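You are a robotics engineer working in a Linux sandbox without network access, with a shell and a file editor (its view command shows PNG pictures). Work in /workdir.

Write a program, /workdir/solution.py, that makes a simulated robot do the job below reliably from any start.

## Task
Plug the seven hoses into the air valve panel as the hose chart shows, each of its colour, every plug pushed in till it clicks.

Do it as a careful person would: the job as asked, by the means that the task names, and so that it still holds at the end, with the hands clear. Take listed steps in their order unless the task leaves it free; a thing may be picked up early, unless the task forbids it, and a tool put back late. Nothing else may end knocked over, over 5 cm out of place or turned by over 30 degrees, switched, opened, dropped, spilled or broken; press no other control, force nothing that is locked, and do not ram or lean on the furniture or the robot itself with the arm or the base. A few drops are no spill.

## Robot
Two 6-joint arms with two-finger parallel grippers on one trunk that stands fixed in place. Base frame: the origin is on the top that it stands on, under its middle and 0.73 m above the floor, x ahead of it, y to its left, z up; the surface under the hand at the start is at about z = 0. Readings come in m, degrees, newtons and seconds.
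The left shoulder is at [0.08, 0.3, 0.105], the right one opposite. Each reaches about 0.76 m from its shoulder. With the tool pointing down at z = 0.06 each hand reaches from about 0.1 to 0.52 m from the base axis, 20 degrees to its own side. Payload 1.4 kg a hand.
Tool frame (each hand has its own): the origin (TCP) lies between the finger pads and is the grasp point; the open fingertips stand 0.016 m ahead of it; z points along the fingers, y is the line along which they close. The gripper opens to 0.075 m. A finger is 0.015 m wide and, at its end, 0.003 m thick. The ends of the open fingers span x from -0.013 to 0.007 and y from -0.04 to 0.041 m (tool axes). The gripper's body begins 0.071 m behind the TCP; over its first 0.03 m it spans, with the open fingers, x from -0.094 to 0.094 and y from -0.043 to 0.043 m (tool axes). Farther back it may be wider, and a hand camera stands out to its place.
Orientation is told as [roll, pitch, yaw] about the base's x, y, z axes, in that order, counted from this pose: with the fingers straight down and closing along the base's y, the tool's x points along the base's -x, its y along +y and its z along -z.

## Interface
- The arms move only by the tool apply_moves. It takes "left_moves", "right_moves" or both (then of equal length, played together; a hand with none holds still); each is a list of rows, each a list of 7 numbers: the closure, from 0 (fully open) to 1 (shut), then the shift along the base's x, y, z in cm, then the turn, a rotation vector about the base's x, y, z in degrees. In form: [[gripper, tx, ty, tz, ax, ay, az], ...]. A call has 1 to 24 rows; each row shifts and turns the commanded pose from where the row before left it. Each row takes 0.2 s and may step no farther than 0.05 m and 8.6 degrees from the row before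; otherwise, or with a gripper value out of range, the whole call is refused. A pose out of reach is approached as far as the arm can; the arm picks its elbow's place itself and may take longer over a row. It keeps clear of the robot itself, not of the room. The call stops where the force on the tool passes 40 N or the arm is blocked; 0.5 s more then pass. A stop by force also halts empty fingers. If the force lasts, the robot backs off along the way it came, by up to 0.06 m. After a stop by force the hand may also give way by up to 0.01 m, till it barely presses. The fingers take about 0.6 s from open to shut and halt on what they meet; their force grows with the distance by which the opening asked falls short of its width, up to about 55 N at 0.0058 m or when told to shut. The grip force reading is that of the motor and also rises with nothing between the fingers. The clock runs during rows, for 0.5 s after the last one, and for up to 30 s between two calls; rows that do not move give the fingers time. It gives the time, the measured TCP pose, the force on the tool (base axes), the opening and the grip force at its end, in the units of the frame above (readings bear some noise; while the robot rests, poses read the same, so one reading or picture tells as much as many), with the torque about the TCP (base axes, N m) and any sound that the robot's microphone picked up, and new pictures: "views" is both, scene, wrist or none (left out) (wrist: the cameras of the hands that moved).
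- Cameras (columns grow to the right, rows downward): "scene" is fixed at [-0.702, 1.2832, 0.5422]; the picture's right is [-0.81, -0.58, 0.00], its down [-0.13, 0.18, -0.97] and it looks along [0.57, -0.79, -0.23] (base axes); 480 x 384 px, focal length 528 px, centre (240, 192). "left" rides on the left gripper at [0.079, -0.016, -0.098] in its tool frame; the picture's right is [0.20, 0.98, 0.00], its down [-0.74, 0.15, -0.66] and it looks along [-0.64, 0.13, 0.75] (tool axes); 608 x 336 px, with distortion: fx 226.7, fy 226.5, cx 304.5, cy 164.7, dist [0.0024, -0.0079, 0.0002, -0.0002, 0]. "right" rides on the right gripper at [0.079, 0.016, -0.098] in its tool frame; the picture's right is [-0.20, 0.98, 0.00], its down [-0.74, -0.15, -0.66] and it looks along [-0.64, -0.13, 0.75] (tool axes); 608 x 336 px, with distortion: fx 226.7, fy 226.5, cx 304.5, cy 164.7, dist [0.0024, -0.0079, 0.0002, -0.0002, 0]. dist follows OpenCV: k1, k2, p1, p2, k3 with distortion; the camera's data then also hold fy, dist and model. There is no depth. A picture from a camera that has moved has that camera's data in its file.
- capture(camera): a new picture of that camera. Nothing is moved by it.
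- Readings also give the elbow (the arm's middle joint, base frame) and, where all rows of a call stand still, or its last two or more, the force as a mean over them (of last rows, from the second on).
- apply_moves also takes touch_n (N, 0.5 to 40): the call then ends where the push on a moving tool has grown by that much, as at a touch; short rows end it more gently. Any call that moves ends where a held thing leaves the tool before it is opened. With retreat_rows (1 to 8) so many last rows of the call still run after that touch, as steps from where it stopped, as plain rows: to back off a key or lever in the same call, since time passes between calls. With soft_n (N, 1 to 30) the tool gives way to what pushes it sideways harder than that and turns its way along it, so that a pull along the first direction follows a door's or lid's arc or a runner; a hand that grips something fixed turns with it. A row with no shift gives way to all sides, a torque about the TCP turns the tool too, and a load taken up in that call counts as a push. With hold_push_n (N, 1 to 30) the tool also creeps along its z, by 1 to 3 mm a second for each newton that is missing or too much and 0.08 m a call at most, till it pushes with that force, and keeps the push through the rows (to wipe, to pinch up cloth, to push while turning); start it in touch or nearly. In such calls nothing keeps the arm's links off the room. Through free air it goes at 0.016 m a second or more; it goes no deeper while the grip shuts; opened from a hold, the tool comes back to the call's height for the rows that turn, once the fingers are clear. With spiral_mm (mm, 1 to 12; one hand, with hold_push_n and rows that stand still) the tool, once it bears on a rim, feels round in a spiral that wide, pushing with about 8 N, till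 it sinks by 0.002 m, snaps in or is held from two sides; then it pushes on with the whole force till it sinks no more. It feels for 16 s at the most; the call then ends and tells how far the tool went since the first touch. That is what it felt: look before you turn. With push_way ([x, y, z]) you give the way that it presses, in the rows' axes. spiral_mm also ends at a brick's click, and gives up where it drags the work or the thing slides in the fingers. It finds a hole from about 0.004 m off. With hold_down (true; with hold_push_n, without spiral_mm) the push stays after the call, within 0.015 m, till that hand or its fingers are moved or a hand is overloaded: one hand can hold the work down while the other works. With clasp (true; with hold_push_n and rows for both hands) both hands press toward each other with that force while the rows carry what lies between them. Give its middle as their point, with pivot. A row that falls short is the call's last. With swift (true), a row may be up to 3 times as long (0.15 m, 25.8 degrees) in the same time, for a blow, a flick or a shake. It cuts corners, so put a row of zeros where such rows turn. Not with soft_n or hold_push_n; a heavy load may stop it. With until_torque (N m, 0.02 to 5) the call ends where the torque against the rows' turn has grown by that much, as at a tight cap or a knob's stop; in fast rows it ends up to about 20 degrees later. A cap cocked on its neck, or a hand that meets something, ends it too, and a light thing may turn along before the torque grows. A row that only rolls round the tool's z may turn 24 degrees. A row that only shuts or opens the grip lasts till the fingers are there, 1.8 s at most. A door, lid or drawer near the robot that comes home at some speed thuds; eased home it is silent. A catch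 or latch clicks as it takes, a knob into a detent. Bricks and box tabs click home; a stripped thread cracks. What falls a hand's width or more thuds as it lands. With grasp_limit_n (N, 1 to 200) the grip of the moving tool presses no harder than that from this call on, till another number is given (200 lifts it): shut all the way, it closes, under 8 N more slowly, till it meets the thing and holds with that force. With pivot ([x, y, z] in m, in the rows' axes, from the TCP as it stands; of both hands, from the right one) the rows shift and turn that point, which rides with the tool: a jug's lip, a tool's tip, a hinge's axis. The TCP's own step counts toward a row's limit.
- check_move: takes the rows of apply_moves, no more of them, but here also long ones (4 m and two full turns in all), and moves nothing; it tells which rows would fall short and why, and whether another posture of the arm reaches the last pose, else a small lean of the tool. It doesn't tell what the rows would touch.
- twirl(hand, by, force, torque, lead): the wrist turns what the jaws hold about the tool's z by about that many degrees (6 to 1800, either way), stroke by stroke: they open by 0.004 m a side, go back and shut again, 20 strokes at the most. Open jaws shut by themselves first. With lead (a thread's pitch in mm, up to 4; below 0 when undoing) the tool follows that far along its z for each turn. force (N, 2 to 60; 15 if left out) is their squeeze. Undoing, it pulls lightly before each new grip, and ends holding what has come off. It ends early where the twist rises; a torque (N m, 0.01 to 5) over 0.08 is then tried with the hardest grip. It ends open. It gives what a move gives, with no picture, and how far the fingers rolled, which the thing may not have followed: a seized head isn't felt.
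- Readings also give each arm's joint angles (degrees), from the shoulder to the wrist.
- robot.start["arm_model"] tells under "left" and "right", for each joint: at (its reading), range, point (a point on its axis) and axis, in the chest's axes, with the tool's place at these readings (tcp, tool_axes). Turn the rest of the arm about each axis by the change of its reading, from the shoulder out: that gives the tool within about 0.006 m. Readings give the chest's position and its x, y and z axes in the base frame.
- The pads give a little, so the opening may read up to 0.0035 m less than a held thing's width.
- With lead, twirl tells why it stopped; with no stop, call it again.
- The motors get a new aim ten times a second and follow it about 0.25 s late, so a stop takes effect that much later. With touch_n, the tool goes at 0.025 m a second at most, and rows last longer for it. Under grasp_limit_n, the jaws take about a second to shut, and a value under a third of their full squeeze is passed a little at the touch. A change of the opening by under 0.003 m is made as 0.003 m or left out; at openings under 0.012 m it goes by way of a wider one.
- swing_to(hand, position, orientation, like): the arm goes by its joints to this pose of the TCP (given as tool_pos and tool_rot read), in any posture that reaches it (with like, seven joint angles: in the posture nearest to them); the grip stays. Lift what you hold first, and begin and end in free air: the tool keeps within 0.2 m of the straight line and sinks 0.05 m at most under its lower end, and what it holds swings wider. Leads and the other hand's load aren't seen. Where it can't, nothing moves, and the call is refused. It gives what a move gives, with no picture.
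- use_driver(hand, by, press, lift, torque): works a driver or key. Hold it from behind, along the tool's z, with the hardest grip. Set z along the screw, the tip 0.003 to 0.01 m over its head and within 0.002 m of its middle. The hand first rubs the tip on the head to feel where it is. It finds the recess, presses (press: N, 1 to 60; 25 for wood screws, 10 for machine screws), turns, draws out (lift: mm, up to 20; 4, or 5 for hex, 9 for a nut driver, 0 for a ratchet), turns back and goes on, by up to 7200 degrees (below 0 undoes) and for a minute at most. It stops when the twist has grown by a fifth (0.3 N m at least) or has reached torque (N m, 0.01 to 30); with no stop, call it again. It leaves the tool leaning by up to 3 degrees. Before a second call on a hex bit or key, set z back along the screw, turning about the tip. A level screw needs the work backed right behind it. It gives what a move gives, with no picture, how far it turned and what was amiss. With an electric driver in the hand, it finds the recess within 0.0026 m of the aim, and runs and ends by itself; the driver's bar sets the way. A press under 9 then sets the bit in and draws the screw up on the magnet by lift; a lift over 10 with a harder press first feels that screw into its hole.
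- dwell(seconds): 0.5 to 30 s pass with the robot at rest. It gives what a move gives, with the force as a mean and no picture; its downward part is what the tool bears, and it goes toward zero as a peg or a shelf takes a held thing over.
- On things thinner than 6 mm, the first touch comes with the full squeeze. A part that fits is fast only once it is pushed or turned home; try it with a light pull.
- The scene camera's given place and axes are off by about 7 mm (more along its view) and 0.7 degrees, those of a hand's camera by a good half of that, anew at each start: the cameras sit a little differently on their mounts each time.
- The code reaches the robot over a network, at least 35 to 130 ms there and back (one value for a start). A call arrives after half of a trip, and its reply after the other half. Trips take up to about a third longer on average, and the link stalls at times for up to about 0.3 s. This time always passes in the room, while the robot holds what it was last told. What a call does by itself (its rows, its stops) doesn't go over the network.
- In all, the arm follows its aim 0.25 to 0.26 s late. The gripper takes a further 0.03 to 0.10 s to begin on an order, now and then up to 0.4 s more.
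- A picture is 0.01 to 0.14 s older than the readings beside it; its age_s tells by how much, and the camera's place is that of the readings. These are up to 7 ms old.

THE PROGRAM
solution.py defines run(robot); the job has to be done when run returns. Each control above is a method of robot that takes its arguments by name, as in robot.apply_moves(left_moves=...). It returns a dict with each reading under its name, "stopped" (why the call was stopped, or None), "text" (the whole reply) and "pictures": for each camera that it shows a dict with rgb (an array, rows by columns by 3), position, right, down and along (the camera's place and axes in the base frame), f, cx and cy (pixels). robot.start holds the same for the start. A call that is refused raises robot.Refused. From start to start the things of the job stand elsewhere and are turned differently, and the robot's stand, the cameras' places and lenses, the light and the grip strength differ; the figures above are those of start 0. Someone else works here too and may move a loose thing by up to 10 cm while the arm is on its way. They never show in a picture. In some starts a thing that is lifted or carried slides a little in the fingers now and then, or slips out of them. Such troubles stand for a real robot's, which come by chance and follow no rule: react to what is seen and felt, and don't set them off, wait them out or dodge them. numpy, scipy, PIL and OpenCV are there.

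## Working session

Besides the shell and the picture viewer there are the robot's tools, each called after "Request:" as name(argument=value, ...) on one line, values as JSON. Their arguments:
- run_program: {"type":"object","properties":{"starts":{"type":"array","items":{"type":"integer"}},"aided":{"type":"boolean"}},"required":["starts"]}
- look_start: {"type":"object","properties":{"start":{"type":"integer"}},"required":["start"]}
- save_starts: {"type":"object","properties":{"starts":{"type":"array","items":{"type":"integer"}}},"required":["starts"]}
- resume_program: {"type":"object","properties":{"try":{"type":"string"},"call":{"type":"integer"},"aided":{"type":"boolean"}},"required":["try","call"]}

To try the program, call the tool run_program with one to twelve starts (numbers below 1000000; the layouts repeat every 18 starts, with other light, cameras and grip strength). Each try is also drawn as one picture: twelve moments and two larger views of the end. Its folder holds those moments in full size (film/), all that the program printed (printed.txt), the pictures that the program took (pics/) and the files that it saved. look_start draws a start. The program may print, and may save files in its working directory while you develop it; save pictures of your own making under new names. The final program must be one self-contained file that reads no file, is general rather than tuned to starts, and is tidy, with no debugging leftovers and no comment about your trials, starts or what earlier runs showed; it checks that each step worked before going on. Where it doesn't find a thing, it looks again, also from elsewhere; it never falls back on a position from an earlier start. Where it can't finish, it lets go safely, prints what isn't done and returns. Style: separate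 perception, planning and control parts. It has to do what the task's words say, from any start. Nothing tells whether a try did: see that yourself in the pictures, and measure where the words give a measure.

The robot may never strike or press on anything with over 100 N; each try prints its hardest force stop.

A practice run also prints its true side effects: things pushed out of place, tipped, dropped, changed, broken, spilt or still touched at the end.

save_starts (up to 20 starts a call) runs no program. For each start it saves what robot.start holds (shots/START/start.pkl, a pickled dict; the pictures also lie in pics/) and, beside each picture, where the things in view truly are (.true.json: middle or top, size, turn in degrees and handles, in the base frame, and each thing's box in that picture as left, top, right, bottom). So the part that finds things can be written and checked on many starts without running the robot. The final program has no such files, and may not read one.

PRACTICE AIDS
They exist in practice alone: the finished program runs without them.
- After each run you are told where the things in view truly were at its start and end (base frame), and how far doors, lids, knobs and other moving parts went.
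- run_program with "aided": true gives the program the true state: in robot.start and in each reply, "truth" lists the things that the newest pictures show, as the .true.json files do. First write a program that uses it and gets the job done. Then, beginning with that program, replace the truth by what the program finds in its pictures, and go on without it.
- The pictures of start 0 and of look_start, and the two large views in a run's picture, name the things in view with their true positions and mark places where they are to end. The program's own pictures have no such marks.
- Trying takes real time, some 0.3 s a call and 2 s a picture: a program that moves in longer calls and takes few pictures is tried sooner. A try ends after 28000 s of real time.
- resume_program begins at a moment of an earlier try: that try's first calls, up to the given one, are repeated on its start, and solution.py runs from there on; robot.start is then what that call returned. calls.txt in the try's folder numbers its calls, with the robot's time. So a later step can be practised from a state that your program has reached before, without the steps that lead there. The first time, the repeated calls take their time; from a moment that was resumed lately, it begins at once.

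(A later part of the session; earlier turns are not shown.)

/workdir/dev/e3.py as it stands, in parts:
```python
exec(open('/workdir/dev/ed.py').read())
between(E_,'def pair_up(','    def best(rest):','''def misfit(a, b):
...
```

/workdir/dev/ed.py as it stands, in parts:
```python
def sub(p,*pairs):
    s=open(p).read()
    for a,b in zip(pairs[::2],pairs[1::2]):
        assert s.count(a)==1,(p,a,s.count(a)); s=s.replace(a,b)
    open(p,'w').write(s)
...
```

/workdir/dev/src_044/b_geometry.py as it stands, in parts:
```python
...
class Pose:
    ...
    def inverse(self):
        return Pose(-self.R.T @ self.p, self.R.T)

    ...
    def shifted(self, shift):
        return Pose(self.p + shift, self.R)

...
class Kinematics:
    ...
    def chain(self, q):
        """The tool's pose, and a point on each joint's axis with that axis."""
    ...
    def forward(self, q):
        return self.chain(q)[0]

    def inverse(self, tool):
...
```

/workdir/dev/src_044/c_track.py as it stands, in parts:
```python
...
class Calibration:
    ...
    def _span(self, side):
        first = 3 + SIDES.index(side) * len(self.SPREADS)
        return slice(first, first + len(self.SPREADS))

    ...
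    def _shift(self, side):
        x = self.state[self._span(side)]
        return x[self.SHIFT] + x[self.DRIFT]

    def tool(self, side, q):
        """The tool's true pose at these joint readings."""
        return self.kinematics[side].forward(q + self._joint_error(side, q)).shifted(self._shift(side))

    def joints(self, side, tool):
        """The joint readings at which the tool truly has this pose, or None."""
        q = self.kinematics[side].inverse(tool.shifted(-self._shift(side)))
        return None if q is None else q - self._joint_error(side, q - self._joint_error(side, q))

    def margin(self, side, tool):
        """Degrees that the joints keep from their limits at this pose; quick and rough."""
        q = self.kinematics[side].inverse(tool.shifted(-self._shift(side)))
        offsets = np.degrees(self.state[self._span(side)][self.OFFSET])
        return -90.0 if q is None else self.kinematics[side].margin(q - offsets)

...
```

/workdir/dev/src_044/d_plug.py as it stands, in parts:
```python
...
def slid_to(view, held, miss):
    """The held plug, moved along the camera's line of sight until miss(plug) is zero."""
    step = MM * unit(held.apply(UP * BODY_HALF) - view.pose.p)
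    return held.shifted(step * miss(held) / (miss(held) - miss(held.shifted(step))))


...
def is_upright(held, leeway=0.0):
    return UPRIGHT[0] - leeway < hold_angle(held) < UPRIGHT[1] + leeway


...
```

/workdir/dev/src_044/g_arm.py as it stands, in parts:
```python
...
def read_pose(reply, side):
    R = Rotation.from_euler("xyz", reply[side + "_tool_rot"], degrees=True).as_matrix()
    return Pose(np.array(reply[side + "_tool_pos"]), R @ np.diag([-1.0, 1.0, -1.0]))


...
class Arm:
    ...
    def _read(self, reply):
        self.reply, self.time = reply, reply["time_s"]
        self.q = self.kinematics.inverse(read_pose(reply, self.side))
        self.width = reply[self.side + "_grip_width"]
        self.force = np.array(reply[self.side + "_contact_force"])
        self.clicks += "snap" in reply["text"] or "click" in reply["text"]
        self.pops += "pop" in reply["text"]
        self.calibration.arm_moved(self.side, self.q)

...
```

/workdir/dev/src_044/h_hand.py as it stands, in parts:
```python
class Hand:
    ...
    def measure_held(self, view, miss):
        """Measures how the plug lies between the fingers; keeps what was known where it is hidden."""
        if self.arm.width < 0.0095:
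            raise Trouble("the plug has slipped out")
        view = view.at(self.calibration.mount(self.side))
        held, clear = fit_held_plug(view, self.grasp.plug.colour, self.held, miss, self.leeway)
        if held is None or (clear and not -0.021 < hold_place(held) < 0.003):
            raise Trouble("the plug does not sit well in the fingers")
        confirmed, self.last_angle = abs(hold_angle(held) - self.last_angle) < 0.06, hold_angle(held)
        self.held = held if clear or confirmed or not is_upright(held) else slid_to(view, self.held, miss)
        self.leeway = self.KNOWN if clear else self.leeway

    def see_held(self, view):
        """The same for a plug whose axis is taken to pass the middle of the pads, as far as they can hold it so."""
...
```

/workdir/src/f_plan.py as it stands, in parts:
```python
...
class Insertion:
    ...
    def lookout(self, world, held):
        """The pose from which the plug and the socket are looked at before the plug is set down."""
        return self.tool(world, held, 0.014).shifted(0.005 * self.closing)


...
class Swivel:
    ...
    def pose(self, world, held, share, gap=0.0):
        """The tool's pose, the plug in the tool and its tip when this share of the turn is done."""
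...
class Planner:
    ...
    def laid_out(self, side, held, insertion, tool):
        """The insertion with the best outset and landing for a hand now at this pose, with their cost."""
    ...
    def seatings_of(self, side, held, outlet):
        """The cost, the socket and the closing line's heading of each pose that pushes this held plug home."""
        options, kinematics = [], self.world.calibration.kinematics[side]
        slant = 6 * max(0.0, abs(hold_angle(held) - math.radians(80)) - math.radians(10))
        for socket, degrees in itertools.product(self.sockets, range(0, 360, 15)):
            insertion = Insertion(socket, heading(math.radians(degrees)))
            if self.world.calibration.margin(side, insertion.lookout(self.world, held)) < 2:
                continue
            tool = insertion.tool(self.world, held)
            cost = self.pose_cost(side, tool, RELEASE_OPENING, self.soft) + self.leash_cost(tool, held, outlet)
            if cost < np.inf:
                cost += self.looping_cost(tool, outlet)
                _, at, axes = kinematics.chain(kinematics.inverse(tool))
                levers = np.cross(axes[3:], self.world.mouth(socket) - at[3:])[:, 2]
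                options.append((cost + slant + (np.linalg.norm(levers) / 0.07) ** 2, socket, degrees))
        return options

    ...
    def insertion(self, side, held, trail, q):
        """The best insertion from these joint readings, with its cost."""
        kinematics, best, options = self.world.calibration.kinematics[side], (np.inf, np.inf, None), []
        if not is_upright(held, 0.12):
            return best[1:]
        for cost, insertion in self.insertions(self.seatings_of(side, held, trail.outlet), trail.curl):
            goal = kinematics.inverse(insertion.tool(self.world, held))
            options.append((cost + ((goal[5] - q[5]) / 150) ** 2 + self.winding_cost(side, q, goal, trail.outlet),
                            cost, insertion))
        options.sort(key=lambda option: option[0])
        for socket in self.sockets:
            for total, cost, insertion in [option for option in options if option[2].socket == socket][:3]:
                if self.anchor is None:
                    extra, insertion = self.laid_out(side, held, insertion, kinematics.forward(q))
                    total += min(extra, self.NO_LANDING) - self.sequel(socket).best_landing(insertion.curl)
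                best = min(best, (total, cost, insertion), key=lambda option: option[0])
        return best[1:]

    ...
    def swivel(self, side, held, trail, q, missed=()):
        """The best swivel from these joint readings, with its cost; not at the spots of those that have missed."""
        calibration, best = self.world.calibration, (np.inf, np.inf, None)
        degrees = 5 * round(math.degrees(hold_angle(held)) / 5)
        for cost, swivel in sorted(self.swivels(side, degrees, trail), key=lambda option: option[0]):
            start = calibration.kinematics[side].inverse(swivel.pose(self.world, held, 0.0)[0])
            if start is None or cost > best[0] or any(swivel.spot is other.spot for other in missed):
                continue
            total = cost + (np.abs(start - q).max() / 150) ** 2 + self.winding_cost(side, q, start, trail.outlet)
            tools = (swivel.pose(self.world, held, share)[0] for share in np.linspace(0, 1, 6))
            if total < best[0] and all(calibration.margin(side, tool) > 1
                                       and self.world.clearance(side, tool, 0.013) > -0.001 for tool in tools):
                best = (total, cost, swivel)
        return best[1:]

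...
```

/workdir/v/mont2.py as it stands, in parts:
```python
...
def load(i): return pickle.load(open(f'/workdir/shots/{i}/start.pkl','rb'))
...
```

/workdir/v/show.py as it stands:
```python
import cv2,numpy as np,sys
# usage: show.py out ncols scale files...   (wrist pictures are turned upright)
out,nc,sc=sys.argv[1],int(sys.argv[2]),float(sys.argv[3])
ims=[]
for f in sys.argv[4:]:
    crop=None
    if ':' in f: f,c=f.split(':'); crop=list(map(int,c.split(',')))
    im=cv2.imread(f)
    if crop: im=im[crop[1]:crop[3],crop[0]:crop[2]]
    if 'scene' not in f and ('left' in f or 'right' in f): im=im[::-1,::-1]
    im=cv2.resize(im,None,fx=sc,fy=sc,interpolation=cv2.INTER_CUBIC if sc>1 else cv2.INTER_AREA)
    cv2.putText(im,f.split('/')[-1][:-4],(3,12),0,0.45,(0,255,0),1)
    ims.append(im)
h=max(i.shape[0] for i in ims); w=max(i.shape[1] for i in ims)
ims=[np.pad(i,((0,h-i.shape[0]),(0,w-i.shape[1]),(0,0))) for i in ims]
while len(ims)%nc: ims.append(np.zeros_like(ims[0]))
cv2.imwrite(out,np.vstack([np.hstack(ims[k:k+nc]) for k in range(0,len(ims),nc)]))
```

```bash
cd /workdir; awk -F'[][]' '$2+0>=470 && $2+0<=560' runs/044_start121/dev.txt | grep -v -E "look moved|plug_share|find_plugs|travel" | cut -c1-150 | head -50; ls runs/044_start121/p04[7-9]* runs/044_start110/p0[45]*
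```

```text
[475]   lean short [ 1.  -1.   0.9] [-0.3 -0.6  1.1] [-1.2 -0.3  0.7] [-3.1 -0.4  1.2] grip 7.1 w 12.6
[478]   points_back -> False 
[478]   measure_held -> p[ 0.6  0.5 20.6] phi 90 along -10.1 w 11.8 | truth d[1. 3. 2.] tilt 9 (est 9) 
[478]  insert 8 [361. 285.  72.] h -126 lean 0 land None curl None
[480]    UNCLEAR p[ 0.2  1.6 31.6] phi 91 along -21.1
[480]   measure_held -> p[ 0.2  1.6 31.6] phi 91 along -21.1 w 11.8 | truth d[ 0.  4. 13.] tilt 2 (est 3) 
[482]    dip after 1 nudges from [ 5.1 -2.2  6. ] to [ 2.1 -1.8 -6.2] tilt [-3.8 -1.3] F [-1.6  0.4  0.4]
[483]    dip after 0 nudges from [ 2.1 -1.8 -6.2] to [ 2.2 -1.5 -6.6] tilt [-3.9 -1.3] F [-3.6  0.1  3.1]
[484]    see_pressed -> flex [0.2 0.5 0.5] rot [ 0.2 -0.1  0.1] F [-3.6  0.1  3.1] (1.6s)
[484]     UNCLEAR p[ 4.2 -0.4 18.2] phi 81 along -8.1
[484]    measure_held -> p[ 7.6 -0.3 17.9] phi 91 along -7.3 w 11.8 | truth d[-2. -3.  0.] tilt 3 (est 4) 
[484]   gauge -> False (18.8s)
[487]    UNCLEAR p[ 3.9  1.6 16. ] phi 89 along -5.5
[487]   measure_held -> p[ 7.6 -0.3 17.9] phi 91 along -7.3 w 11.8 | truth d[-3. -4. -1.] tilt 1 (est 0) 
[489]    dip after 1 nudges from [-1.5  2.3  8.1] to [-3.4  2.5 -0.8] tilt [-3.2  1. ] F [-4.3 -0.1  5.5]
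[490]    see_pressed -> flex [ 0.4 -0.1  1.1] rot [ 0.1 -0.2 -0.1] F [-4.3 -0.1  5.5] (1.9s)
[490]     UNCLEAR p[ 2.9  2.1 18.1] phi 87 along -7.8
[490]    measure_held -> p[ 2.9  2.1 18.1] phi 87 along -7.8 w 11.8 | truth d[-1.  1.  1.] tilt 3 (est 5) 
[490]   gauge -> True (12.9s)
[496]   dip after 3 nudges from [ 0.6 -0.4  3.5] to [-0.6 -0.9 -1.3] tilt [-0.7  5.1] F [-1.2  0.2  3.5]
[497]   dip after 0 nudges from [-0.6 -0.9 -1.3] to [-0.4 -0.3 -1.6] tilt [-1.2  5.9] F [-3.1 -0.1  7.5]
[501]   dip after 2 nudges from [0.6 0.5 2.1] to [-0.3 -0.1 -1.3] tilt [-1.   5.9] F [-2.1 -1.3  5.7]
[502]   dip after 0 nudges from [-0.3 -0.1 -1.3] to [-0.   0.3 -2. ] tilt [-1.3  5.9] F [-3.8 -1.1  9.9]
[506]   dip after 2 nudges from [ 0.9 -0.   2.4] to [ 0.5  0.3 -1.3] tilt [-0.9  5.9] F [-2.4 -0.1  3.1]
[507]   dip after 0 nudges from [ 0.5  0.3 -1.3] to [ 0.8  0.2 -2.1] tilt [-1.4  6.1] F [-2.7  0.1  6.6]
[511]   dip after 2 nudges from [0.3 1.6 3.8] to [-1.1  2.  -1.3] tilt [-1.1  6.2] F [-2.5 -0.1  4.1]
[512]   dip after 0 nudges from [-1.1  2.  -1.3] to [-1.1  2.1 -2. ] tilt [-1.6  6.4] F [-3.7 -1.5  9. ]
[517]   dip after 3 nudges from [ 1.9 -1.3  1.6] to [ 1.1 -1.3 -1.5] tilt [-0.1  5.1] F [-2.6  0.6  3.6]
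[518]   dip after 0 nudges from [ 1.1 -1.3 -1.5] to [ 1.1 -1.4 -2.1] tilt [-0.2  5. ] F [-3.3 -0.7  7.7]
[523]   dip after 3 nudges from [1.7 1.4 2.3] to [ 0.8  1.6 -1.3] tilt [-0.3  5.8] F [-3.5 -0.1  3.6]
[524]   dip after 0 nudges from [ 0.8  1.6 -1.3] to [ 0.9  1.1 -2. ] tilt [-0.8  5.9] F [-3.3 -0.9  6.4]
[527]   dip after 1 nudges from [-0.7  0.3  2.9] to [-1.5  0.9 -1.2] tilt [-0.7  5.5] F [-0.8 -0.4  5.2]
[528]   dip after 0 nudges from [-1.5  0.9 -1.2] to [-1.7  1.1 -2. ] tilt [-1.1  5.6] F [-3.2 -0.4  7.7]
[532]    UNCLEAR p[ 2.7  2.6 17.9] phi 87 along -7.6
[532]   measure_held -> p[ 2.7  2.6 17.9] phi 87 along -7.6 w 11.8 | truth d[-2.  1. -1.] tilt 3 (est 1) 
[534]    dip after 1 nudges from [-0.2 -4.5  9.2] to [-2.7 -4.1 -1.1] tilt [-2.   0.1] F [-3.2 -0.5  4.1]
[535]    see_pressed -> flex [0.9 1.  1.3] rot [ 0.3 -0.2  0.1] F [-3.2 -0.5  4.1] (1.5s)
[535]     UNCLEAR p[ 3.   2.7 18.1] phi 85 along -7.9
[535]    measure_held -> p[ 3.   2.7 18.1] phi 85 along -7.9 w 11.8 | truth d[-1.  2.  1.] tilt 5 (est 1) 
[535]   gauge -> True (10.2s)
[539]   dip after 1 nudges from [ 0.7 -0.4  3.1] to [-0.2 -0.8 -1.6] tilt [-0.2  0.7] F [-3.2 -0.3  2.2]
[540]   dip after 0 nudges from [-0.2 -0.8 -1.6] to [-0.2 -1.1 -1.7] tilt [-0.5  0.8] F [-2.9  0.   7.5]
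[543]   dip after 1 nudges from [1.1 0.4 3.6] to [-0.2  0.5 -1.7] tilt [-0.6  0.7] F [-3.8  0.7  5.6]
[544]   dip after 0 nudges from [-0.2  0.5 -1.7] to [-0.3 -0.2 -2. ] tilt [-1.3  0.8] F [-2.  1.  8.]
[550]   dip after 4 nudges from [ 1.6 -0.7  2.3] to [ 0.5 -1.1 -1.5] tilt [-0.6 -0. ] F [-1.3  0.2  4. ]
[551]   dip after 0 nudges from [ 0.5 -1.1 -1.5] to [ 0.6 -1.  -2.2] tilt [-0.8  0. ] F [-2.4 -0.5  7.2]
[554]   dip after 1 nudges from [1.5 0.9 1.4] to [ 0.8  0.4 -1.5] tilt [-0.5 -0. ] F [-2.  -0.3  3.9]
[555]   dip after 0 nudges from [ 0.8  0.4 -1.5] to [ 0.6  0.3 -2.1] tilt [-0.9  0.1] F [-2.3 -0.2  7.2]
[559]   dip after 2 nudges from [-0.6  0.2  3.7] to [-2.  -0.2 -1.9] tilt [-0.7 -0.3] F [-1.7  0.5  3.7]
[560]   dip after 0 nudges from [-2.  -0.2 -1.9] to [-1.9 -0.3 -2.1] tilt [-1.  -0.3] F [-2.5  0.1  9. ]
runs/044_start110/p0400_right.jpg
runs/044_start110/p0403_right.jpg
runs/044_start110/p0408_right.jpg
runs/044_start110/p0411_right.jpg
runs/044_start110/p0422_right.jpg
runs/044_start110/p0424_right.jpg
runs/044_start110/p0427_right.jpg
runs/044_start110/p0429_right.jpg
runs/044_start110/p0431_right.jpg
runs/044_start110/p0433_right.jpg
runs/044_start110/p0435_right.jpg
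runs/044_start110/p0437_right.jpg
runs/044_start110/p0441_left.jpg
runs/044_start110/p0443_left.jpg
runs/044_start110/p0446_left.jpg
runs/044_start110/p0454_left.jpg
runs/044_start110/p0458_left.jpg
runs/044_start110/p0461_left.jpg
runs/044_start110/p0470_left.jpg
runs/044_start110/p0473_left.jpg
runs/044_start110/p0475_left.jpg
runs/044_start110/p0477_left.jpg
runs/044_start110/p0479_left.jpg
runs/044_start110/p0484_left.jpg
runs/044_start110/p0494_left.jpg
runs/044_start110/p0497_left.jpg
runs/044_start110/p0501_left.jpg
runs/044_start110/p0505_left.jpg
runs/044_start110/p0536_left.jpg
runs/044_start110/p0540_left.jpg
runs/044_start110/p0543_left.jpg
runs/044_start110/p0578_left.jpg
runs/044_start110/p0581_left.jpg
runs/044_start110/p0584_left.jpg
runs/044_start121/p0478_left.jpg
runs/044_start121/p0480_left.jpg
runs/044_start121/p0484_left.jpg
runs/044_start121/p0487_left.jpg
runs/044_start121/p0490_left.jpg
runs/044_start121/p0493_left.jpg
```

```bash
cd /workdir; cat v/p.sh; v/p.sh 044_start110 3 2 200,110,440,290 494 497 501 536 540 578; cp v/a.png v/b.png; v/p.sh 044_start121 3 2 200,110,440,290 478 480 484 487 490 532
```

```text
#!/bin/bash
# p.sh run ncols scale crop calls... 
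r=$(ls -d /workdir/runs/$1* | head -1); nc=$2; sc=$3; crop=$4; shift 4; f=""
for n in "$@"; do p=$(ls $r/p*.jpg | awk -v n=$n -F/ 'substr($NF,2,4)+0>=n{print;exit}'); if [ "$crop" = "-" ]; then f="$f $p"; else f="$f $p:$crop"; fi; done
python3 /workdir/v/show.py /workdir/v/a.png $nc $sc $f
```

View /workdir/v/b.png

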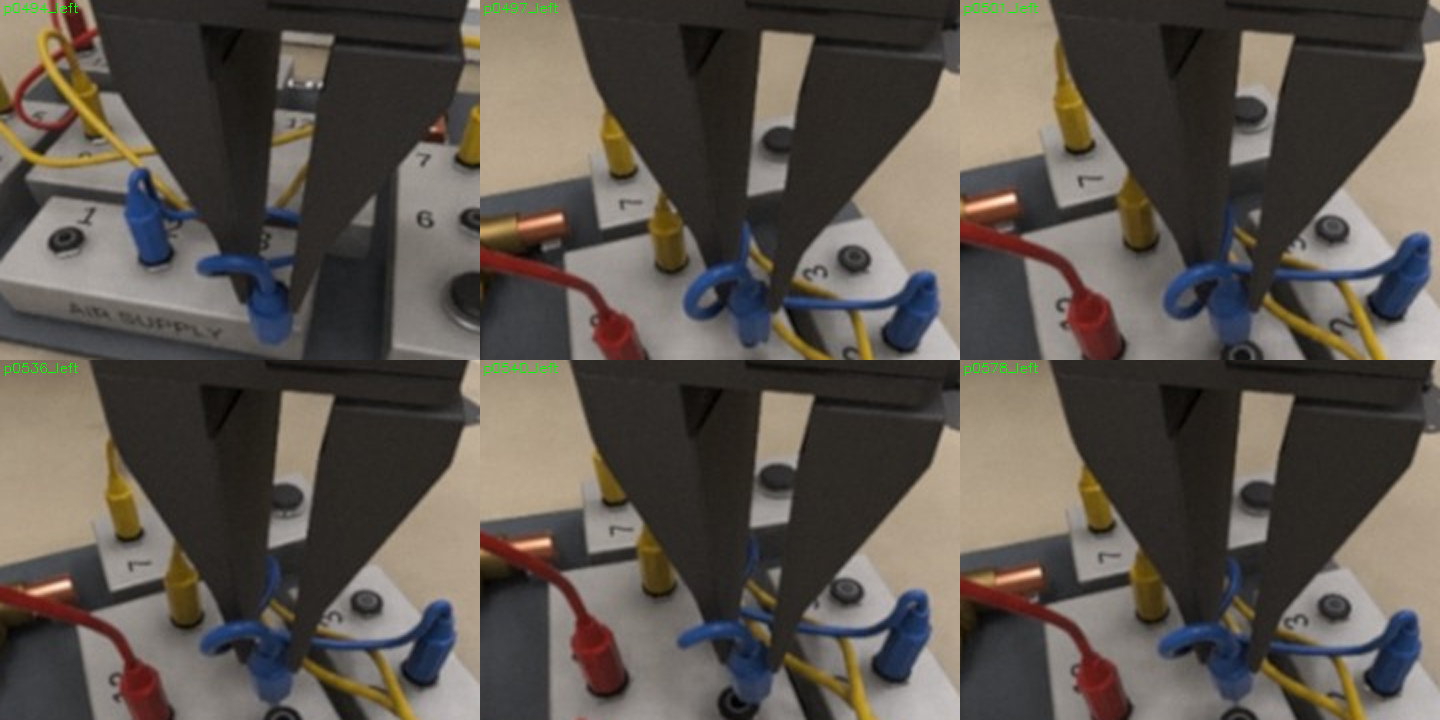

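View /workdir/v/a.png

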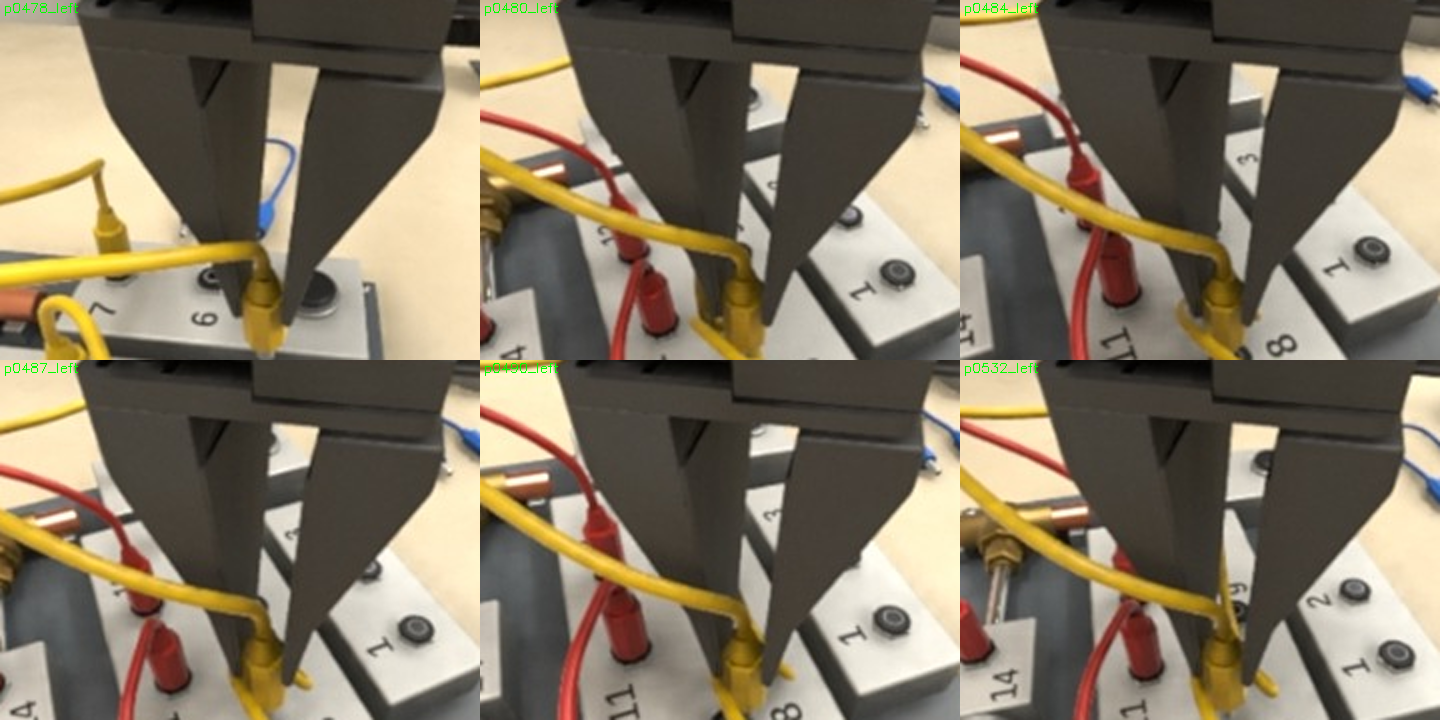

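```bash
cd /workdir; cat > dev/t51.py <<'EOF'
import re,glob,sys,numpy as np
C,U=[],[]; ins=[]
for d in sorted(sum([glob.glob('/workdir/runs/%s_start*'%p) for p in sys.argv[1:]],[])):
    L=open(d+'/dev.txt').read().split('\n')
    for i,l in enumerate(L):
        m=re.search(r'measure_held -> p\[ *(\S+) +(\S+) +([^\]]+)\] phi (\d+)',l)
        if m and 45<int(m[4])<112 and 'gauge -> True' in L[i+1]:
            j=i+2; n=0
            while j<len(L) and not re.search(r'press ->|measure_held|insert ->|TROUBLE',L[j]):
                n+=bool(re.search(r'dip after [1-9]',L[j])); j+=1
            ins.append((float(m[2]),'UNCLEAR' in L[i-1],n,'press' in L[j],int(m[4])))
A=np.array(ins,float)
for u in (0,1):
    B=A[A[:,1]==u]; print('unclear',u,len(B),'y mean %.2f sd %.2f'%(B[:,0].mean(),B[:,0].std()))
    for lo,hi in ((0,.5),(.5,1),(1,1.5),(1.5,2),(2,9)):
        S=B[(abs(B[:,0])>=lo)&(abs(B[:,0])<hi)]
        if len(S): print('  |y| %.1f-%.1f n %d pecks %.1f entered %.2f'%(lo,hi,len(S),S[:,2].mean(),S[:,3].mean()))
    for lo,hi in ((45,62),(62,68),(68,75),(75,85),(85,95),(95,112)):
        S=B[(B[:,4]>=lo)&(B[:,4]<hi)]
        if len(S): print('  phi %d-%d n %d pecks %.1f entered %.2f'%(lo,hi,len(S),S[:,2].mean(),S[:,3].mean()))
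EOF
python3 dev/t51.py 038 039 044
```

```text
unclear 0 491 y mean -0.05 sd 0.30
  |y| 0.0-0.5 n 437 pecks 1.6 entered 0.95
  |y| 0.5-1.0 n 47 pecks 1.7 entered 0.94
  |y| 1.0-1.5 n 7 pecks 1.3 entered 1.00
  phi 45-62 n 22 pecks 2.9 entered 0.68
  phi 62-68 n 36 pecks 2.1 entered 0.89
  phi 68-75 n 132 pecks 1.8 entered 0.96
  phi 75-85 n 235 pecks 1.3 entered 0.97
  phi 85-95 n 62 pecks 1.4 entered 1.00
  phi 95-112 n 4 pecks 1.0 entered 1.00
unclear 1 84 y mean 0.14 sd 0.63
  |y| 0.0-0.5 n 66 pecks 2.6 entered 0.65
  |y| 0.5-1.0 n 12 pecks 2.7 entered 0.67
  |y| 1.0-1.5 n 1 pecks 1.0 entered 1.00
  |y| 1.5-2.0 n 1 pecks 1.0 entered 1.00
  |y| 2.0-9.0 n 4 pecks 5.5 entered 0.25
  phi 45-62 n 4 pecks 3.8 entered 0.50
  phi 62-68 n 8 pecks 5.5 entered 0.25
  phi 68-75 n 28 pecks 2.5 entered 0.79
  phi 75-85 n 31 pecks 1.3 entered 0.77
  phi 85-95 n 11 pecks 4.5 entered 0.36
  phi 95-112 n 2 pecks 4.0 entered 0.00
```

```bash
cd /workdir; grep -h -B6 "could not be turned" runs/044_start*/dev.txt | grep -E "stand_up [wi]|STOP|measure_held|lean short" | cut -c1-170; echo; grep -h -B3 "CLOSED" runs/044_start*/dev.txt | grep -E "CLOSED|find_again|unplug" | cut -c1-170; echo; grep -h -B4 "HELD UP" runs/044_start*/dev.txt | cut -c1-190; grep -h "pop" runs/044_start*/dev.txt | wc -l; grep -h "draw_out -> True" runs/044_start*/dev.txt | wc -l
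```

```text
[695]  stand_up inner [ -61. -100.] sense -1 slope 55 end 80
[697]   measure_held -> p[10.1  0.  13.5] phi 21 along -10.1 w 11.7 | truth d[-1.  2.  0.] tilt 34 (est 35) 
[700]   STOP stopped in row 21 (right hand): the force on the tool passed its limit
[700]   lean short [-1.  -1.2  1.3] grip 0.1 w 0.0
[565]  stand_up inner [-61. 100.] sense -1 slope 55 end 90
[567]   measure_held -> p[-0.2  0.  16.6] phi 48 along -4.0 w 12.2 | truth d[-0. -1. -1.] tilt 46 (est 35) 
[571]   STOP stopped in row 2 (left hand): the held thing left the tool; the comman
[571]   lean short [5.2 0.8 1.5] [-13.3   5.8   3.9] grip 0.1 w 0.0
[135]  stand_up wall [107. 144.] sense -1 slope 25 end 80
[137]   measure_held -> p[ 9.8  0.  12.2] phi -10 along -8.9 w 11.6  
[142]   STOP stopped in row 22 (right hand): the held thing left the tool; the comm
[142]   lean short [-8.9 -1.2  8.9] grip 8.2 w 0.0
[573]  stand_up inner [-61. 100.] sense -1 slope 55 end 90
[575]   measure_held -> p[ 4.4  0.  12.8] phi 35 along -4.5 w 11.9 | truth d[ 0. -0. -1.] tilt 43 (est 35) 
[581]   STOP stopped in row 2 (left hand): the held thing left the tool; the comman
[581]   lean short [11.4  3.3  1.8] [10.5  3.5  2.3] [9.2 3.3 2.8] [-20.7   7.3   8.6] grip 0.1 w 0.0

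[725]   find_again -> True blue [230.  34.  39.] ax[-1.9  0.6 -9.8] sc 0.70 drop 0.0 err [-3.1 -1.5 21.8] | truth d[ 13.   2. -13.] tilt 7 (est 12) (1.8s)
[728]   find_again -> True blue [221.  38.  37.] ax[-6.3  1.7 -7.6] sc 0.70 drop 0.0 err [-1.2  0.2 -2.7] | truth d[ 24.  -2. -11.] tilt 5 (est 40) (1.8s)
[729]   CLOSED w 0.0 dz 2.6
[927]   find_again -> True blue [227. 105.  30.] ax[ 1.3 -2.3 -9.7] sc 0.90 drop 0.0 err [ 21.9   1.  -36.4] | truth d[ 9.  6. -4.] tilt 15 (est 15) 
[930]   find_again -> True blue [225. 104.  28.] ax[ 1.3 -2.5 -9.6] sc 0.90 drop 0.0 err [-1.7 -2.3  0.1] | truth d[11.  7. -2.] tilt 15 (est 16) 
[931]   CLOSED w 0.0 dz -0.5
[977]  unplug left from 3 | p[ 1.8  0.  17.9] phi 80 along -7.5 | tool [282. 178.  70.] h -90 lean 10
[989]   CLOSED w 7.6 dz 13.1
[573]   find_again -> True blue [252. 350.  33.] ax[-4.3 -5.6 -7.1] sc 0.55 drop 0.0 err [  3.4  -1.8 -14.2] | truth d[ 2.  5. -6.] tilt 48 (est 45) (2.2s)
[576]   CLOSED w 5.9 dz 6.9
[744]   find_again -> True blue [237. 186.  21.] ax[ 9.7 -1.3 -2.2] sc 0.59 drop 1.1 err [  0.9  -1.1 -13. ] | truth d[ 5.  7. -5.] tilt 82 (est 77) (1.7s)
[747]   CLOSED w 3.6 dz 16.1

[826]   find_again -> True blue [264. 139.  34.] ax[-1.8 -1.6 -9.7] sc 0.90 drop 0.0 err [ 3.2  0.3 -0.3] | truth d[1. 3. 0.] tilt 10 (est 14) (1.6s)
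[830]   find_again -> True blue [265. 139.  34.] ax[-2.4 -1.8 -9.5] sc 0.90 drop 0.0 err [ 1.8  1.  -2.8] | truth d[1. 3. 0.] tilt 11 (est 18) (1.7s)
[832]  take -> p[ 6.5 -0.  17.8] phi 46 along -9.4 w 11.8 (43.2s)
[832]  stand_up inner [-63.  68.] sense -1 slope 70 end 70
[835]     HELD UP q [ 44.8 -21.  121.3  55.9 109.   56.7] goal [  5.6  -8.2 120.2  67.  114.2  97.6] from [ 44.6 -20.3 125.8  52.3 110.4  56.6] 10 "time_s: 1310.7\nleft_tool_pos: [0.2532, 0.
--
[543]    UNCLEAR p[10.6 -0.2 -0.9] phi 106 along 13.7
[543]   measure_held -> p[10.6 -0.2 -0.9] phi 106 along 13.7 w 11.9 | truth d[  6.  13. -13.] tilt 58 (est 19) 
[543]  insert -> False (259.2s)
[543]  put_down [235. 445.  70.] h -0 lean 0
[546]     HELD UP q [-26.5  -9.6 118.1  69.3  88.2  -0.5] goal [-34.6  -1.6 118.3  60.8  90.9 -33.4] from [-16.1 -18.9 125.2  68.6  93.1  45.1] 14 "time_s: 886.4\nleft_tool_pos: [0.2344, 0.3
--
[697]  take right blue [239. 189.  24.] ax[ 7.8  3.  -5.5] sc 0.74 | p[ 0.5  0.  18. ] phi 90 along -7.5 | tool [225. 184.  34.] h 130 lean 56 o 30 ol -1 cost 7.5 gap 9 side 55
[699]     > right hand out of reach, approached as far as the arm can: row 14 (row 14: the arm would meet the other arm; short by 0.015 m and 2.0 degrees)
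[701]     > right hand out of reach, approached as far as the arm can: row 2 (row 2: joint 4 at its end (1 is at the shoulder); short by 0.007 m and 0.0 degrees)
[702]     > right hand out of reach, approached as far as the arm can: row 1 (row 1: joint 4 at its end (1 is at the shoulder); short by 0.031 m and 5.0 degrees)
[702]     HELD UP q [ 78.6  37.8  22.6  87.3 135.  -52. ] goal [ 91.9  39.2  86.3  29.7 139.5 -44.2] from [-45.9 -18.1 100.2  74.8  91.    1.5] 29 "time_s: 1188.8\nleft_tool_pos: [0.1577, 0.
16
16
```

```bash
cd /workdir; python3 - <<'EOF'
import pickle,glob
f=sorted(glob.glob('/workdir/shots/*/start.pkl'))[0]; s=pickle.load(open(f,'rb')); print([k for k in s]); print(s['left_joint angles'])
exec(open('/workdir/dev/ed.py').read())
sub(C,'''    def joints(self, side, tool):
        """The joint readings at which the tool truly has this pose, or None."""
        q = self.kinematics[side].inverse(tool.shifted(-self._shift(side)))
''','''    def true_joints(self, side, tool):
        """The angles that the joints truly have at this pose, or None."""
        return self.kinematics[side].inverse(tool.shifted(-self._shift(side)))

    def joints(self, side, tool):
        """The joint readings at which the tool truly has this pose, or None."""
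        q = self.true_joints(side, tool)
''','''        q = self.kinematics[side].inverse(tool.shifted(-self._shift(side)))
        offsets = np.degrees(self.state[self._span(side)][self.OFFSET])
''','''        q, offsets = self.true_joints(side, tool), np.degrees(self.state[self._span(side)][self.OFFSET])
''')
sub(F,"kinematics.chain(kinematics.inverse(tool))","calibration.kinematics[side].chain(calibration.true_joints(side, tool))",
"options, kinematics = [], self.world.calibration.kinematics[side]","options, calibration = [], self.world.calibration",
"if self.world.calibration.margin(side, insertion.lookout(self.world, held)) < 2:","if calibration.margin(side, insertion.lookout(self.world, held)) < 2:",
"goal = kinematics.inverse(insertion.tool(self.world, held))","goal = calibration.true_joints(side, insertion.tool(self.world, held))",
"kinematics, best, options = self.world.calibration.kinematics[side], (np.inf, np.inf, None), []","calibration, best, options = self.world.calibration, (np.inf, np.inf, None), []",
"self.laid_out(side, held, insertion, kinematics.forward(q))","self.laid_out(side, held, insertion, calibration.tool(side, q))",
"start = calibration.kinematics[side].inverse(swivel.pose(self.world, held, 0.0)[0])","start = calibration.true_joints(side, swivel.pose(self.world, held, 0.0)[0])")
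sub(G,'''        self.q = self.kinematics.inverse(read_pose(reply, self.side))
''','''        q = self.kinematics.inverse(read_pose(reply, self.side))
        self.q = np.delete(reply[self.side + "_joint angles"], 2) if q is None else q
''')
sub(H,'''        self.held = held if clear or confirmed or not is_upright(held) else slid_to(view, self.held, miss)
''','''        self.held = held if clear or confirmed or not is_upright(held) else slid_to(view, self.held, miss)
        if not clear:
            self.held = self.held.shifted([0.0, np.clip(self.held.p[1], -0.0008, 0.0008) - self.held.p[1], 0.0])
''')
EOF
sed -n 1,335p src/c_track.py
```

```text
['stopped', 'text', 'time_s', 'left_tool_pos', 'left_tool_rot', 'left_contact_force', 'left_moment', 'left_grip_width', 'left_grasp_force', 'left_joint angles', 'left_elbow', 'right_tool_pos', 'right_tool_rot', 'right_contact_force', 'right_moment', 'right_grip_width', 'right_grasp_force', 'right_joint angles', 'right_elbow', 'chest position', 'chest axes', 'pictures', 'arm_model']
[0.5, 24.8, 0.0, 76.0, 79.6, 89.2, 0.8]


# ======================================================================================
# Perception: edges, the gripper and the panel
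# ======================================================================================

def edge_normals(view, points, tangents, outward):
    """Picture positions of edge points and the unit normals that point outward there."""
    pixels = view.project(points)
    along = view.project(points + 1e-4 * tangents) - pixels
    normals = unit(np.stack([-along[:, 1], along[:, 0]], 1))
    side = ((view.project(points + 1e-4 * outward) - pixels) * normals).sum(1)
    return pixels, normals * np.where(side < 0, -1, 1)[:, None]


def find_edges(image, pixels, normals, reach):
    """Offset and strength of the steepest rise of the image along each normal."""
    steps = np.arange(-reach - 1, reach + 1.01, 0.5)
    along = np.stack([-normals[:, 1], normals[:, 0]], 1)
    line = pixels[:, None] + steps[:, None] * normals[:, None]
    profile = sum(map_coordinates(image, (line + k * along[:, None]).T[::-1], order=1, mode="nearest").T
                  for k in (-0.7, 0.0, 0.7)) / 3
    slope = profile[:, 2:] - profile[:, :-2]
    best = (slope[:, 1:-1] * (1 - 0.4 * (steps[2:-2] / reach) ** 2)).argmax(1) + 1
    before, peak, after = (slope[np.arange(len(slope)), best + k] for k in (-1, 0, 1))
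    fraction = np.clip(0.5 * (before - after) / np.minimum(before - 2 * peak + after, -1e-6), -1, 1)
    return steps[best + 1] + 0.5 * fraction, peak * (np.abs(fraction) < 1)


def best_shift(image, pixels, normals, reach, cap):
    """The shift of the whole outline that lays it on the most rising edges."""
    smooth = cv2.GaussianBlur(image, (0, 0), 1.2)
    gy, gx = np.gradient(smooth)
    shifts = grid(*[np.arange(-reach, reach + 1, 1 if reach < 10 else 2)] * 2)
    spots = np.clip(np.rint(pixels).astype(int) + shifts[:, None], 0, np.array(image.shape[::-1]) - 1)
    x, y = spots[..., 0], spots[..., 1]
    rise = gx[y, x] * normals[:, 0] + gy[y, x] * normals[:, 1]
    return shifts[np.clip(rise, -cap, cap).sum(1).argmax()]


def robust_step(residual, x, prior_information, scale, noise):
    """A few Gauss-Newton steps on pixel residuals; also returns what the picture alone tells."""
    steps = np.eye(len(x)) * 1e-6
    errors = residual(x)
    jacobian = np.stack([(residual(x + step) - errors) / 1e-6 for step in steps], 1)
    change = np.zeros(len(x))
    for _ in range(6):
        weights = 1 / (1 + ((errors + jacobian @ change) / scale) ** 2) ** 2 / noise ** 2
        information = jacobian.T @ (weights[:, None] * jacobian)
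        change = -np.linalg.solve(information + prior_information,
                                  jacobian.T @ (weights * errors) + prior_information @ x)
    return x + change, information, errors + jacobian @ change


def fit_camera(view, image, outline, covariance, reaches, least_rise, shift_reach):
    """Moves the camera so that a known outline falls on the picture's edges.

    outline(view) gives points, tangents and the directions in which the image gets brighter.
    Returns the twist, its information, and which outline points found their edge.
    """
    prior, twist = np.linalg.inv(covariance), np.zeros(6)
    information, matched = np.zeros((6, 6)), np.zeros(0, bool)
    for reach in (None,) * (shift_reach > 3) + tuple(reaches):
        current = view.at(view.pose.moved(twist))
        points, tangents, outward = outline(current)
        if len(points) < 12:
            return twist, np.zeros((6, 6)), np.zeros(len(points), bool)
        pixels, normals = edge_normals(current, points, tangents, outward)
        if reach is None:
            found = np.ones(len(points), bool)
            targets = pixels + best_shift(image, pixels, normals, shift_reach, least_rise)
        else:
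            offsets, rise = find_edges(image, pixels, normals, reach)
            found, targets = rise > least_rise, pixels + offsets[:, None] * normals

        def residual(t):
            return ((view.at(view.pose.moved(t)).project(points) - targets) * normals).sum(1)[found]

        scale = 50.0 if reach is None else 0.35 * reach + 0.1
        twist, information, errors = robust_step(residual, twist, prior, scale, 20.0 if reach is None else 0.7)
        matched = found.copy()
        matched[found] = np.abs(errors) < 0.7
    return twist, information, matched


def finger_outline(side, opening):
    """Edge points of both fingers in the tool frame."""
    mirror = np.array([1, 1 if side == "left" else -1, 1])
    points, tangents, outward = [], [], []
    for sign, corners in zip((-1, 1), FINGER_OUTLINES):
        corners = corners + [0, sign * opening / 2, 0]
        inner = corners.mean(0)
        for k, (a, b) in enumerate(zip(corners, corners[1:])):
            count = {1: 3, 2: 1}.get(k, 10)
            for t in np.arange(1, count + 1) / (count + 1):
                points.append(a + t * (b - a))
                tangents.append(unit(b - a))
                outward.append(points[-1] - inner)
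    return np.array(points) * mirror, np.array(tangents) * mirror, np.array(outward) * mirror


def gripper_horizon(view, side, opening):
    """Zero at the pixels that the gripper covers; the view's pose is given in the tool frame."""
    mirror = np.array([1, 1 if side == "left" else -1, 1])
    roots = (np.array([(-10, -24, -100), (-60, 0, -70)]), np.array([(8, 23, -100), (8, -36, -80), (-3, -36, -66),
                                                                    (-60, 0, -66)]))
    shapes = [np.vstack([corners, root * MM]) + [0, sign * opening / 2, 0]
              for sign, corners, root in zip((-1, 1), FINGER_OUTLINES, roots)]
    shapes.append(np.array([(-25, -46, -66), (-25, 46, -66), (8, 46, -100), (8, -46, -100)]) * MM)
    mask = np.zeros(view.grey.shape, np.uint8)
    for shape in shapes:
        cv2.fillPoly(mask, [np.rint(view.project(shape * mirror)).astype(np.int32)], 1)
    return np.where(cv2.dilate(mask, np.ones((3, 3), np.uint8)) > 0, 0, np.inf)


def panel_outline(eye, filled=()):
    """Edge points of the panel that an eye at this place in the panel's frame can see."""
    points, tangents, outward = [], [], []
    for rectangle in (*BLOCKS, PLATE):
        is_plate = rectangle is PLATE
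        for k, level in enumerate(rectangle):
            axis, sign = k // 2, 2 * (k % 2) - 1
            if is_plate and (k == 0 or (eye[axis] - level) * sign > 0):
                continue
            start, end = rectangle[2 - 2 * axis:4 - 2 * axis]
            for t in np.arange(start + 0.005, end - 0.004, 0.009):
                point = np.array([level, level, PLATE_TOP if is_plate else BLOCK_TOP])
                point[1 - axis] = t
                points.append(point)
                tangents.append(np.eye(3)[1 - axis])
                outward.append(np.eye(3)[axis] * (sign if is_plate else -sign))
    radial = np.array([heading(a) for a in np.arange(12) * math.pi / 6])
    around = np.cross(UP, radial)
    for number, place in SOCKETS.items():
        if number not in filled:
            ring = np.r_[place, COLLAR_MID] + COLLAR_RING * radial
            normals = unit(np.cross(around, ring - eye))
            normals *= np.sign((normals * radial).sum(1))[:, None]
            points += list(ring + COLLAR_ROUND * normals)
            tangents += list(around)
            outward += list(normals)
    points = np.array(points)
    seen = first_hit(panel_boxes(filled, 0.0008), eye, points - eye) >= 1
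    return points[seen], np.array(tangents)[seen], np.array(outward)[seen]


def track_panel(view, covariance, filled=()):
    """Corrects a view, given in the panel's frame, by the panel's edges."""
    covered = (view.colours.max(0) > 0.5) | (view.horizon == 0)
    view = view.cut_off(np.where(cv2.dilate(covered.astype(np.uint8), np.ones((5, 5), np.uint8)), 0, np.inf))

    def outline(current):
        points, tangents, outward = panel_outline(current.pose.p, filled)
        keep = current.shows(points)
        return points[keep], tangents[keep], outward[keep]

    distance = max(np.linalg.norm(view.pose.p), 0.12)
    spread = math.sqrt(np.trace(covariance[:3, :3]) / distance ** 2 + np.trace(covariance[3:, 3:]))
    shift_reach = int(min(2 * spread * view.focal[0], 36))
    reaches = (8, 6, 4, 3, 2, 2) if shift_reach > 12 else (4, 3, 2, 2)
    return fit_camera(view, view.grey, outline, covariance, reaches, 7.0, shift_reach)


def search_panel(view):
    """The panel's likeliest x, y and yaw in one view, with a score, by its light blocks on the dark plate."""
    cell, corner, shape, half = 0.004, np.array([-0.1, -0.75]), (230, 375), 56
    level = grid(corner[0] + cell * np.arange(shape[0]), corner[1] + cell * np.arange(shape[1]), [BLOCK_TOP])
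    light = view.sample(np.log(view.grey + 10), level).reshape(shape)
    shown = view.shows(level).reshape(shape).astype(np.float32)
    mean = cv2.GaussianBlur(light * shown, (0, 0), 8) / (cv2.GaussianBlur(shown, (0, 0), 8) + 1e-3)
    light = np.clip(light - mean, -0.2, 0.2) * shown
    offsets = grid(*[cell * np.arange(-half, half + 1)] * 2, [0.0])
    holes = cKDTree(np.vstack([*SOCKETS.values(), BUTTONS]))
    best = (0.0, None)
    for yaw in np.radians(np.arange(-32, 33, 4)):
        local = offsets @ turn(UP * yaw)
        inside = box_distance(local, np.c_[np.vstack([PLATE, BLOCKS]), [[-1, 1]] * (len(BLOCKS) + 1)]) < 0
        bright = inside[:, 1:].any(1) & (holes.query(local[:, :2])[0] > 0.008)
        pattern = (bright - bright[inside[:, 0]].mean()) * inside[:, 0]
        scores = cv2.matchTemplate(light, pattern.reshape(2 * half + 1, -1).astype(np.float32), cv2.TM_CCORR)
        if scores.max() > best[0]:
            place = corner + cell * (np.array(np.unravel_index(scores.argmax(), scores.shape)) + half)
            best = (float(scores.max()), np.r_[place, yaw])
    return best


def find_chart_dots(view, panel):
    """Where green spots of the right size lie behind the panel, in its frame."""
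    red, green, blue = view.rgb.astype(float).transpose(2, 0, 1)
    mask = (green > 1.35 * red + 5) & (green > 1.15 * blue) & (view.horizon > 0)
    _, _, stats, centres = cv2.connectedComponentsWithStats(mask.astype(np.uint8))
    places = view.on_level(centres[1:], DOT_HEIGHT)
    areas = stats[1:, cv2.CC_STAT_AREA] * (view.depth(places) / view.focal[0]) ** 2
    return [dot for dot, area in zip(panel.local(places), areas)
            if 1.5e-4 < area < 9e-4 and PLATE[1] < dot[0] < 0.4 and abs(dot[1]) < 0.5]


class Calibration:
    """Kalman filter for where the panel, the tools and the hand cameras truly are.

    Its state: the panel's x, y and yaw, and for each arm the joints' offsets, their sag under
    gravity, the camera's place on its mount, a shift of the whole arm, and a rest that fades as
    the arm moves on.
    """

    SPREADS = np.r_[[0.03] * 6, [0.002] * 6, [0.003] * 3, [0.006] * 3, [0.003] * 3, [0.0004] * 3, [0.0025] * 6]
    OFFSET, SAG, MOUNT = slice(0, 6), slice(6, 12), slice(12, 18)
    SHIFT, DRIFT, SLACK = slice(18, 21), slice(21, 24), slice(24, 30)

    def __init__(self, kinematics, mounts):
        self.kinematics, self.mounts = kinematics, mounts
        self.state = np.zeros(3 + 2 * len(self.SPREADS))
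        self.covariance = np.diag(np.r_[np.zeros(3), self.SPREADS, self.SPREADS] ** 2)
        self.last_q = {}
        for side, arm in kinematics.items():
            # In the middle of its reach an arm reads its position well, whatever its joints' offsets.
            middle = Pose(arm.base * [1, 1, 0] + [0.33, 0, 0.11], np.diag([-1.0, 1.0, -1.0]))
            _, at, axes = arm.chain(arm.inverse(middle))
            mix = np.eye(len(self.state))
            mix[self._span(side), self._span(side)][self.SHIFT, self.OFFSET] = -np.cross(axes, middle.p - at).T
            self.covariance = mix @ self.covariance @ mix.T

    def _span(self, side):
        first = 3 + SIDES.index(side) * len(self.SPREADS)
        return slice(first, first + len(self.SPREADS))

    @property
    def panel(self):
        return Pose(np.r_[self.state[:2], 0.0], turn(UP * self.state[2]))

    def mount(self, side):
        return self.mounts[side].moved(self.state[self._span(side)][self.MOUNT])

    def _joint_error(self, side, q):
        x = self.state[self._span(side)]
        return np.degrees(x[self.OFFSET] + x[self.SLACK] + x[self.SAG] * self.kinematics[side].gravity_torques(q))

    def _shift(self, side):
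        x = self.state[self._span(side)]
        return x[self.SHIFT] + x[self.DRIFT]

    def tool(self, side, q):
        """The tool's true pose at these joint readings."""
        return self.kinematics[side].forward(q + self._joint_error(side, q)).shifted(self._shift(side))

    def true_joints(self, side, tool):
        """The angles that the joints truly have at this pose, or None."""
        return self.kinematics[side].inverse(tool.shifted(-self._shift(side)))

    def joints(self, side, tool):
        """The joint readings at which the tool truly has this pose, or None."""
        q = self.true_joints(side, tool)
        return None if q is None else q - self._joint_error(side, q - self._joint_error(side, q))

    def margin(self, side, tool):
        """Degrees that the joints keep from their limits at this pose; quick and rough."""
        q, offsets = self.true_joints(side, tool), np.degrees(self.state[self._span(side)][self.OFFSET])
        return -90.0 if q is None else self.kinematics[side].margin(q - offsets)

    def camera(self, side, q):
        return self.tool(side, q) @ self.mount(side)

    def arm_moved(self, side, q):
        travel = np.abs(q - self.last_q.get(side, q)).max()
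        self.last_q[side] = q
        rest = np.arange(self.DRIFT.start, self.SLACK.stop)
        index, keep = self._span(side).start + rest, math.exp(-travel / 30)
        self.state[index] *= keep
        self.covariance[index] *= keep
        self.covariance[:, index] *= keep
        self.covariance[index, index] += (1 - keep ** 2) * self.SPREADS[rest] ** 2

    def strained(self, side):
        """A copy that allows for this arm being bent by a push."""
        other = copy.copy(self)
        other.state, other.covariance = self.state.copy(), self.covariance.copy()
        slack = self._span(side).start + np.arange(self.SLACK.start, self.SLACK.stop)
        other.covariance[slack, slack] += 0.008 ** 2
        return other

    def place_panel(self, place):
        """Starts the panel's estimate anew."""
        self.state[:3] = place
        self.covariance[:3], self.covariance[:, :3] = 0, 0
        self.covariance[:3, :3] = np.diag([0.025, 0.025, 0.05]) ** 2

    def _update(self, jacobian, twist, information, floor):
        """Takes in a fitted twist; the fit had this filter's own spread as its prior."""
        spread = jacobian @ self.covariance @ jacobian.T
        evidence = (information + np.linalg.inv(spread)) @ twist
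        soften = np.linalg.inv(np.eye(6) + information @ np.diag(np.repeat(floor, 3) ** 2))
        information, evidence = soften @ information, soften @ evidence
        gain = self.covariance @ jacobian.T @ np.linalg.inv(np.eye(6) + information @ spread)
        self.state += gain @ evidence
        self.covariance -= gain @ information @ jacobian @ self.covariance
        self.covariance = (self.covariance + self.covariance.T) / 2

    def see_fingers(self, side, view, opening):
        """Learns the camera's place on its mount from the open fingers."""
        jacobian = np.zeros((6, len(self.state)))
        jacobian[:, self._span(side)][:, self.MOUNT] = np.eye(6)
        spread = jacobian @ self.covariance @ jacobian.T
        outline, mount = finger_outline(side, opening), self.mount(side)
        image = 250 * np.log(view.grey + 150)
        starts = [np.zeros(6)] + [s * np.sqrt(np.diag(spread)) * (np.arange(6) == k)
                                  for k in range(3) for s in (-1.5, 1.5)]
        fits = []
        for start in starts:
            twist, _, matched = fit_camera(view.at(mount.moved(start)), image, lambda _: outline, spread,
                                           (12, 8, 5, 3, 2), 6.0, 0)
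            fits.append((matched.mean(), start + twist))
            if matched.mean() > 0.85:
                break
        share, twist = max(fits, key=lambda fit: fit[0])
        if share < 0.6:
            return False
        _, information, _ = fit_camera(view.at(mount.moved(twist)), image, lambda _: outline, spread, (2,), 6.0, 0)
        self._update(jacobian, twist, information, (1e-4, 1e-3))
        return True

    def see_panel(self, side, q, view, filled):
        """Learns from the panel's edges in a hand camera's picture; returns how many matched."""
        panel, tool, camera = self.panel, self.tool(side, q), self.camera(side, q)
        _, at, axes = self.kinematics[side].chain(q)
        by_joint = np.vstack([np.cross(axes, camera.p - at).T, axes.T])
        jacobian = np.zeros((6, len(self.state)))
        jacobian[:2, :2] = -np.eye(2)
        jacobian[:, 2] = -np.r_[np.cross(UP, camera.p - panel.p), UP]
        jacobian[:, self._span(side)] = np.hstack([
            by_joint, by_joint * self.kinematics[side].gravity_torques(q), np.kron(np.eye(2), tool.R),
            np.eye(6)[:, :3], np.eye(6)[:, :3], by_joint])
        jacobian = np.kron(np.eye(2), panel.R.T) @ jacobian
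        spread = jacobian @ self.covariance @ jacobian.T
        twist, information, matched = track_panel(view.at(panel.inverse() @ camera), spread, filled)
        if matched.sum() < 45 or matched.mean() < 0.45:
```

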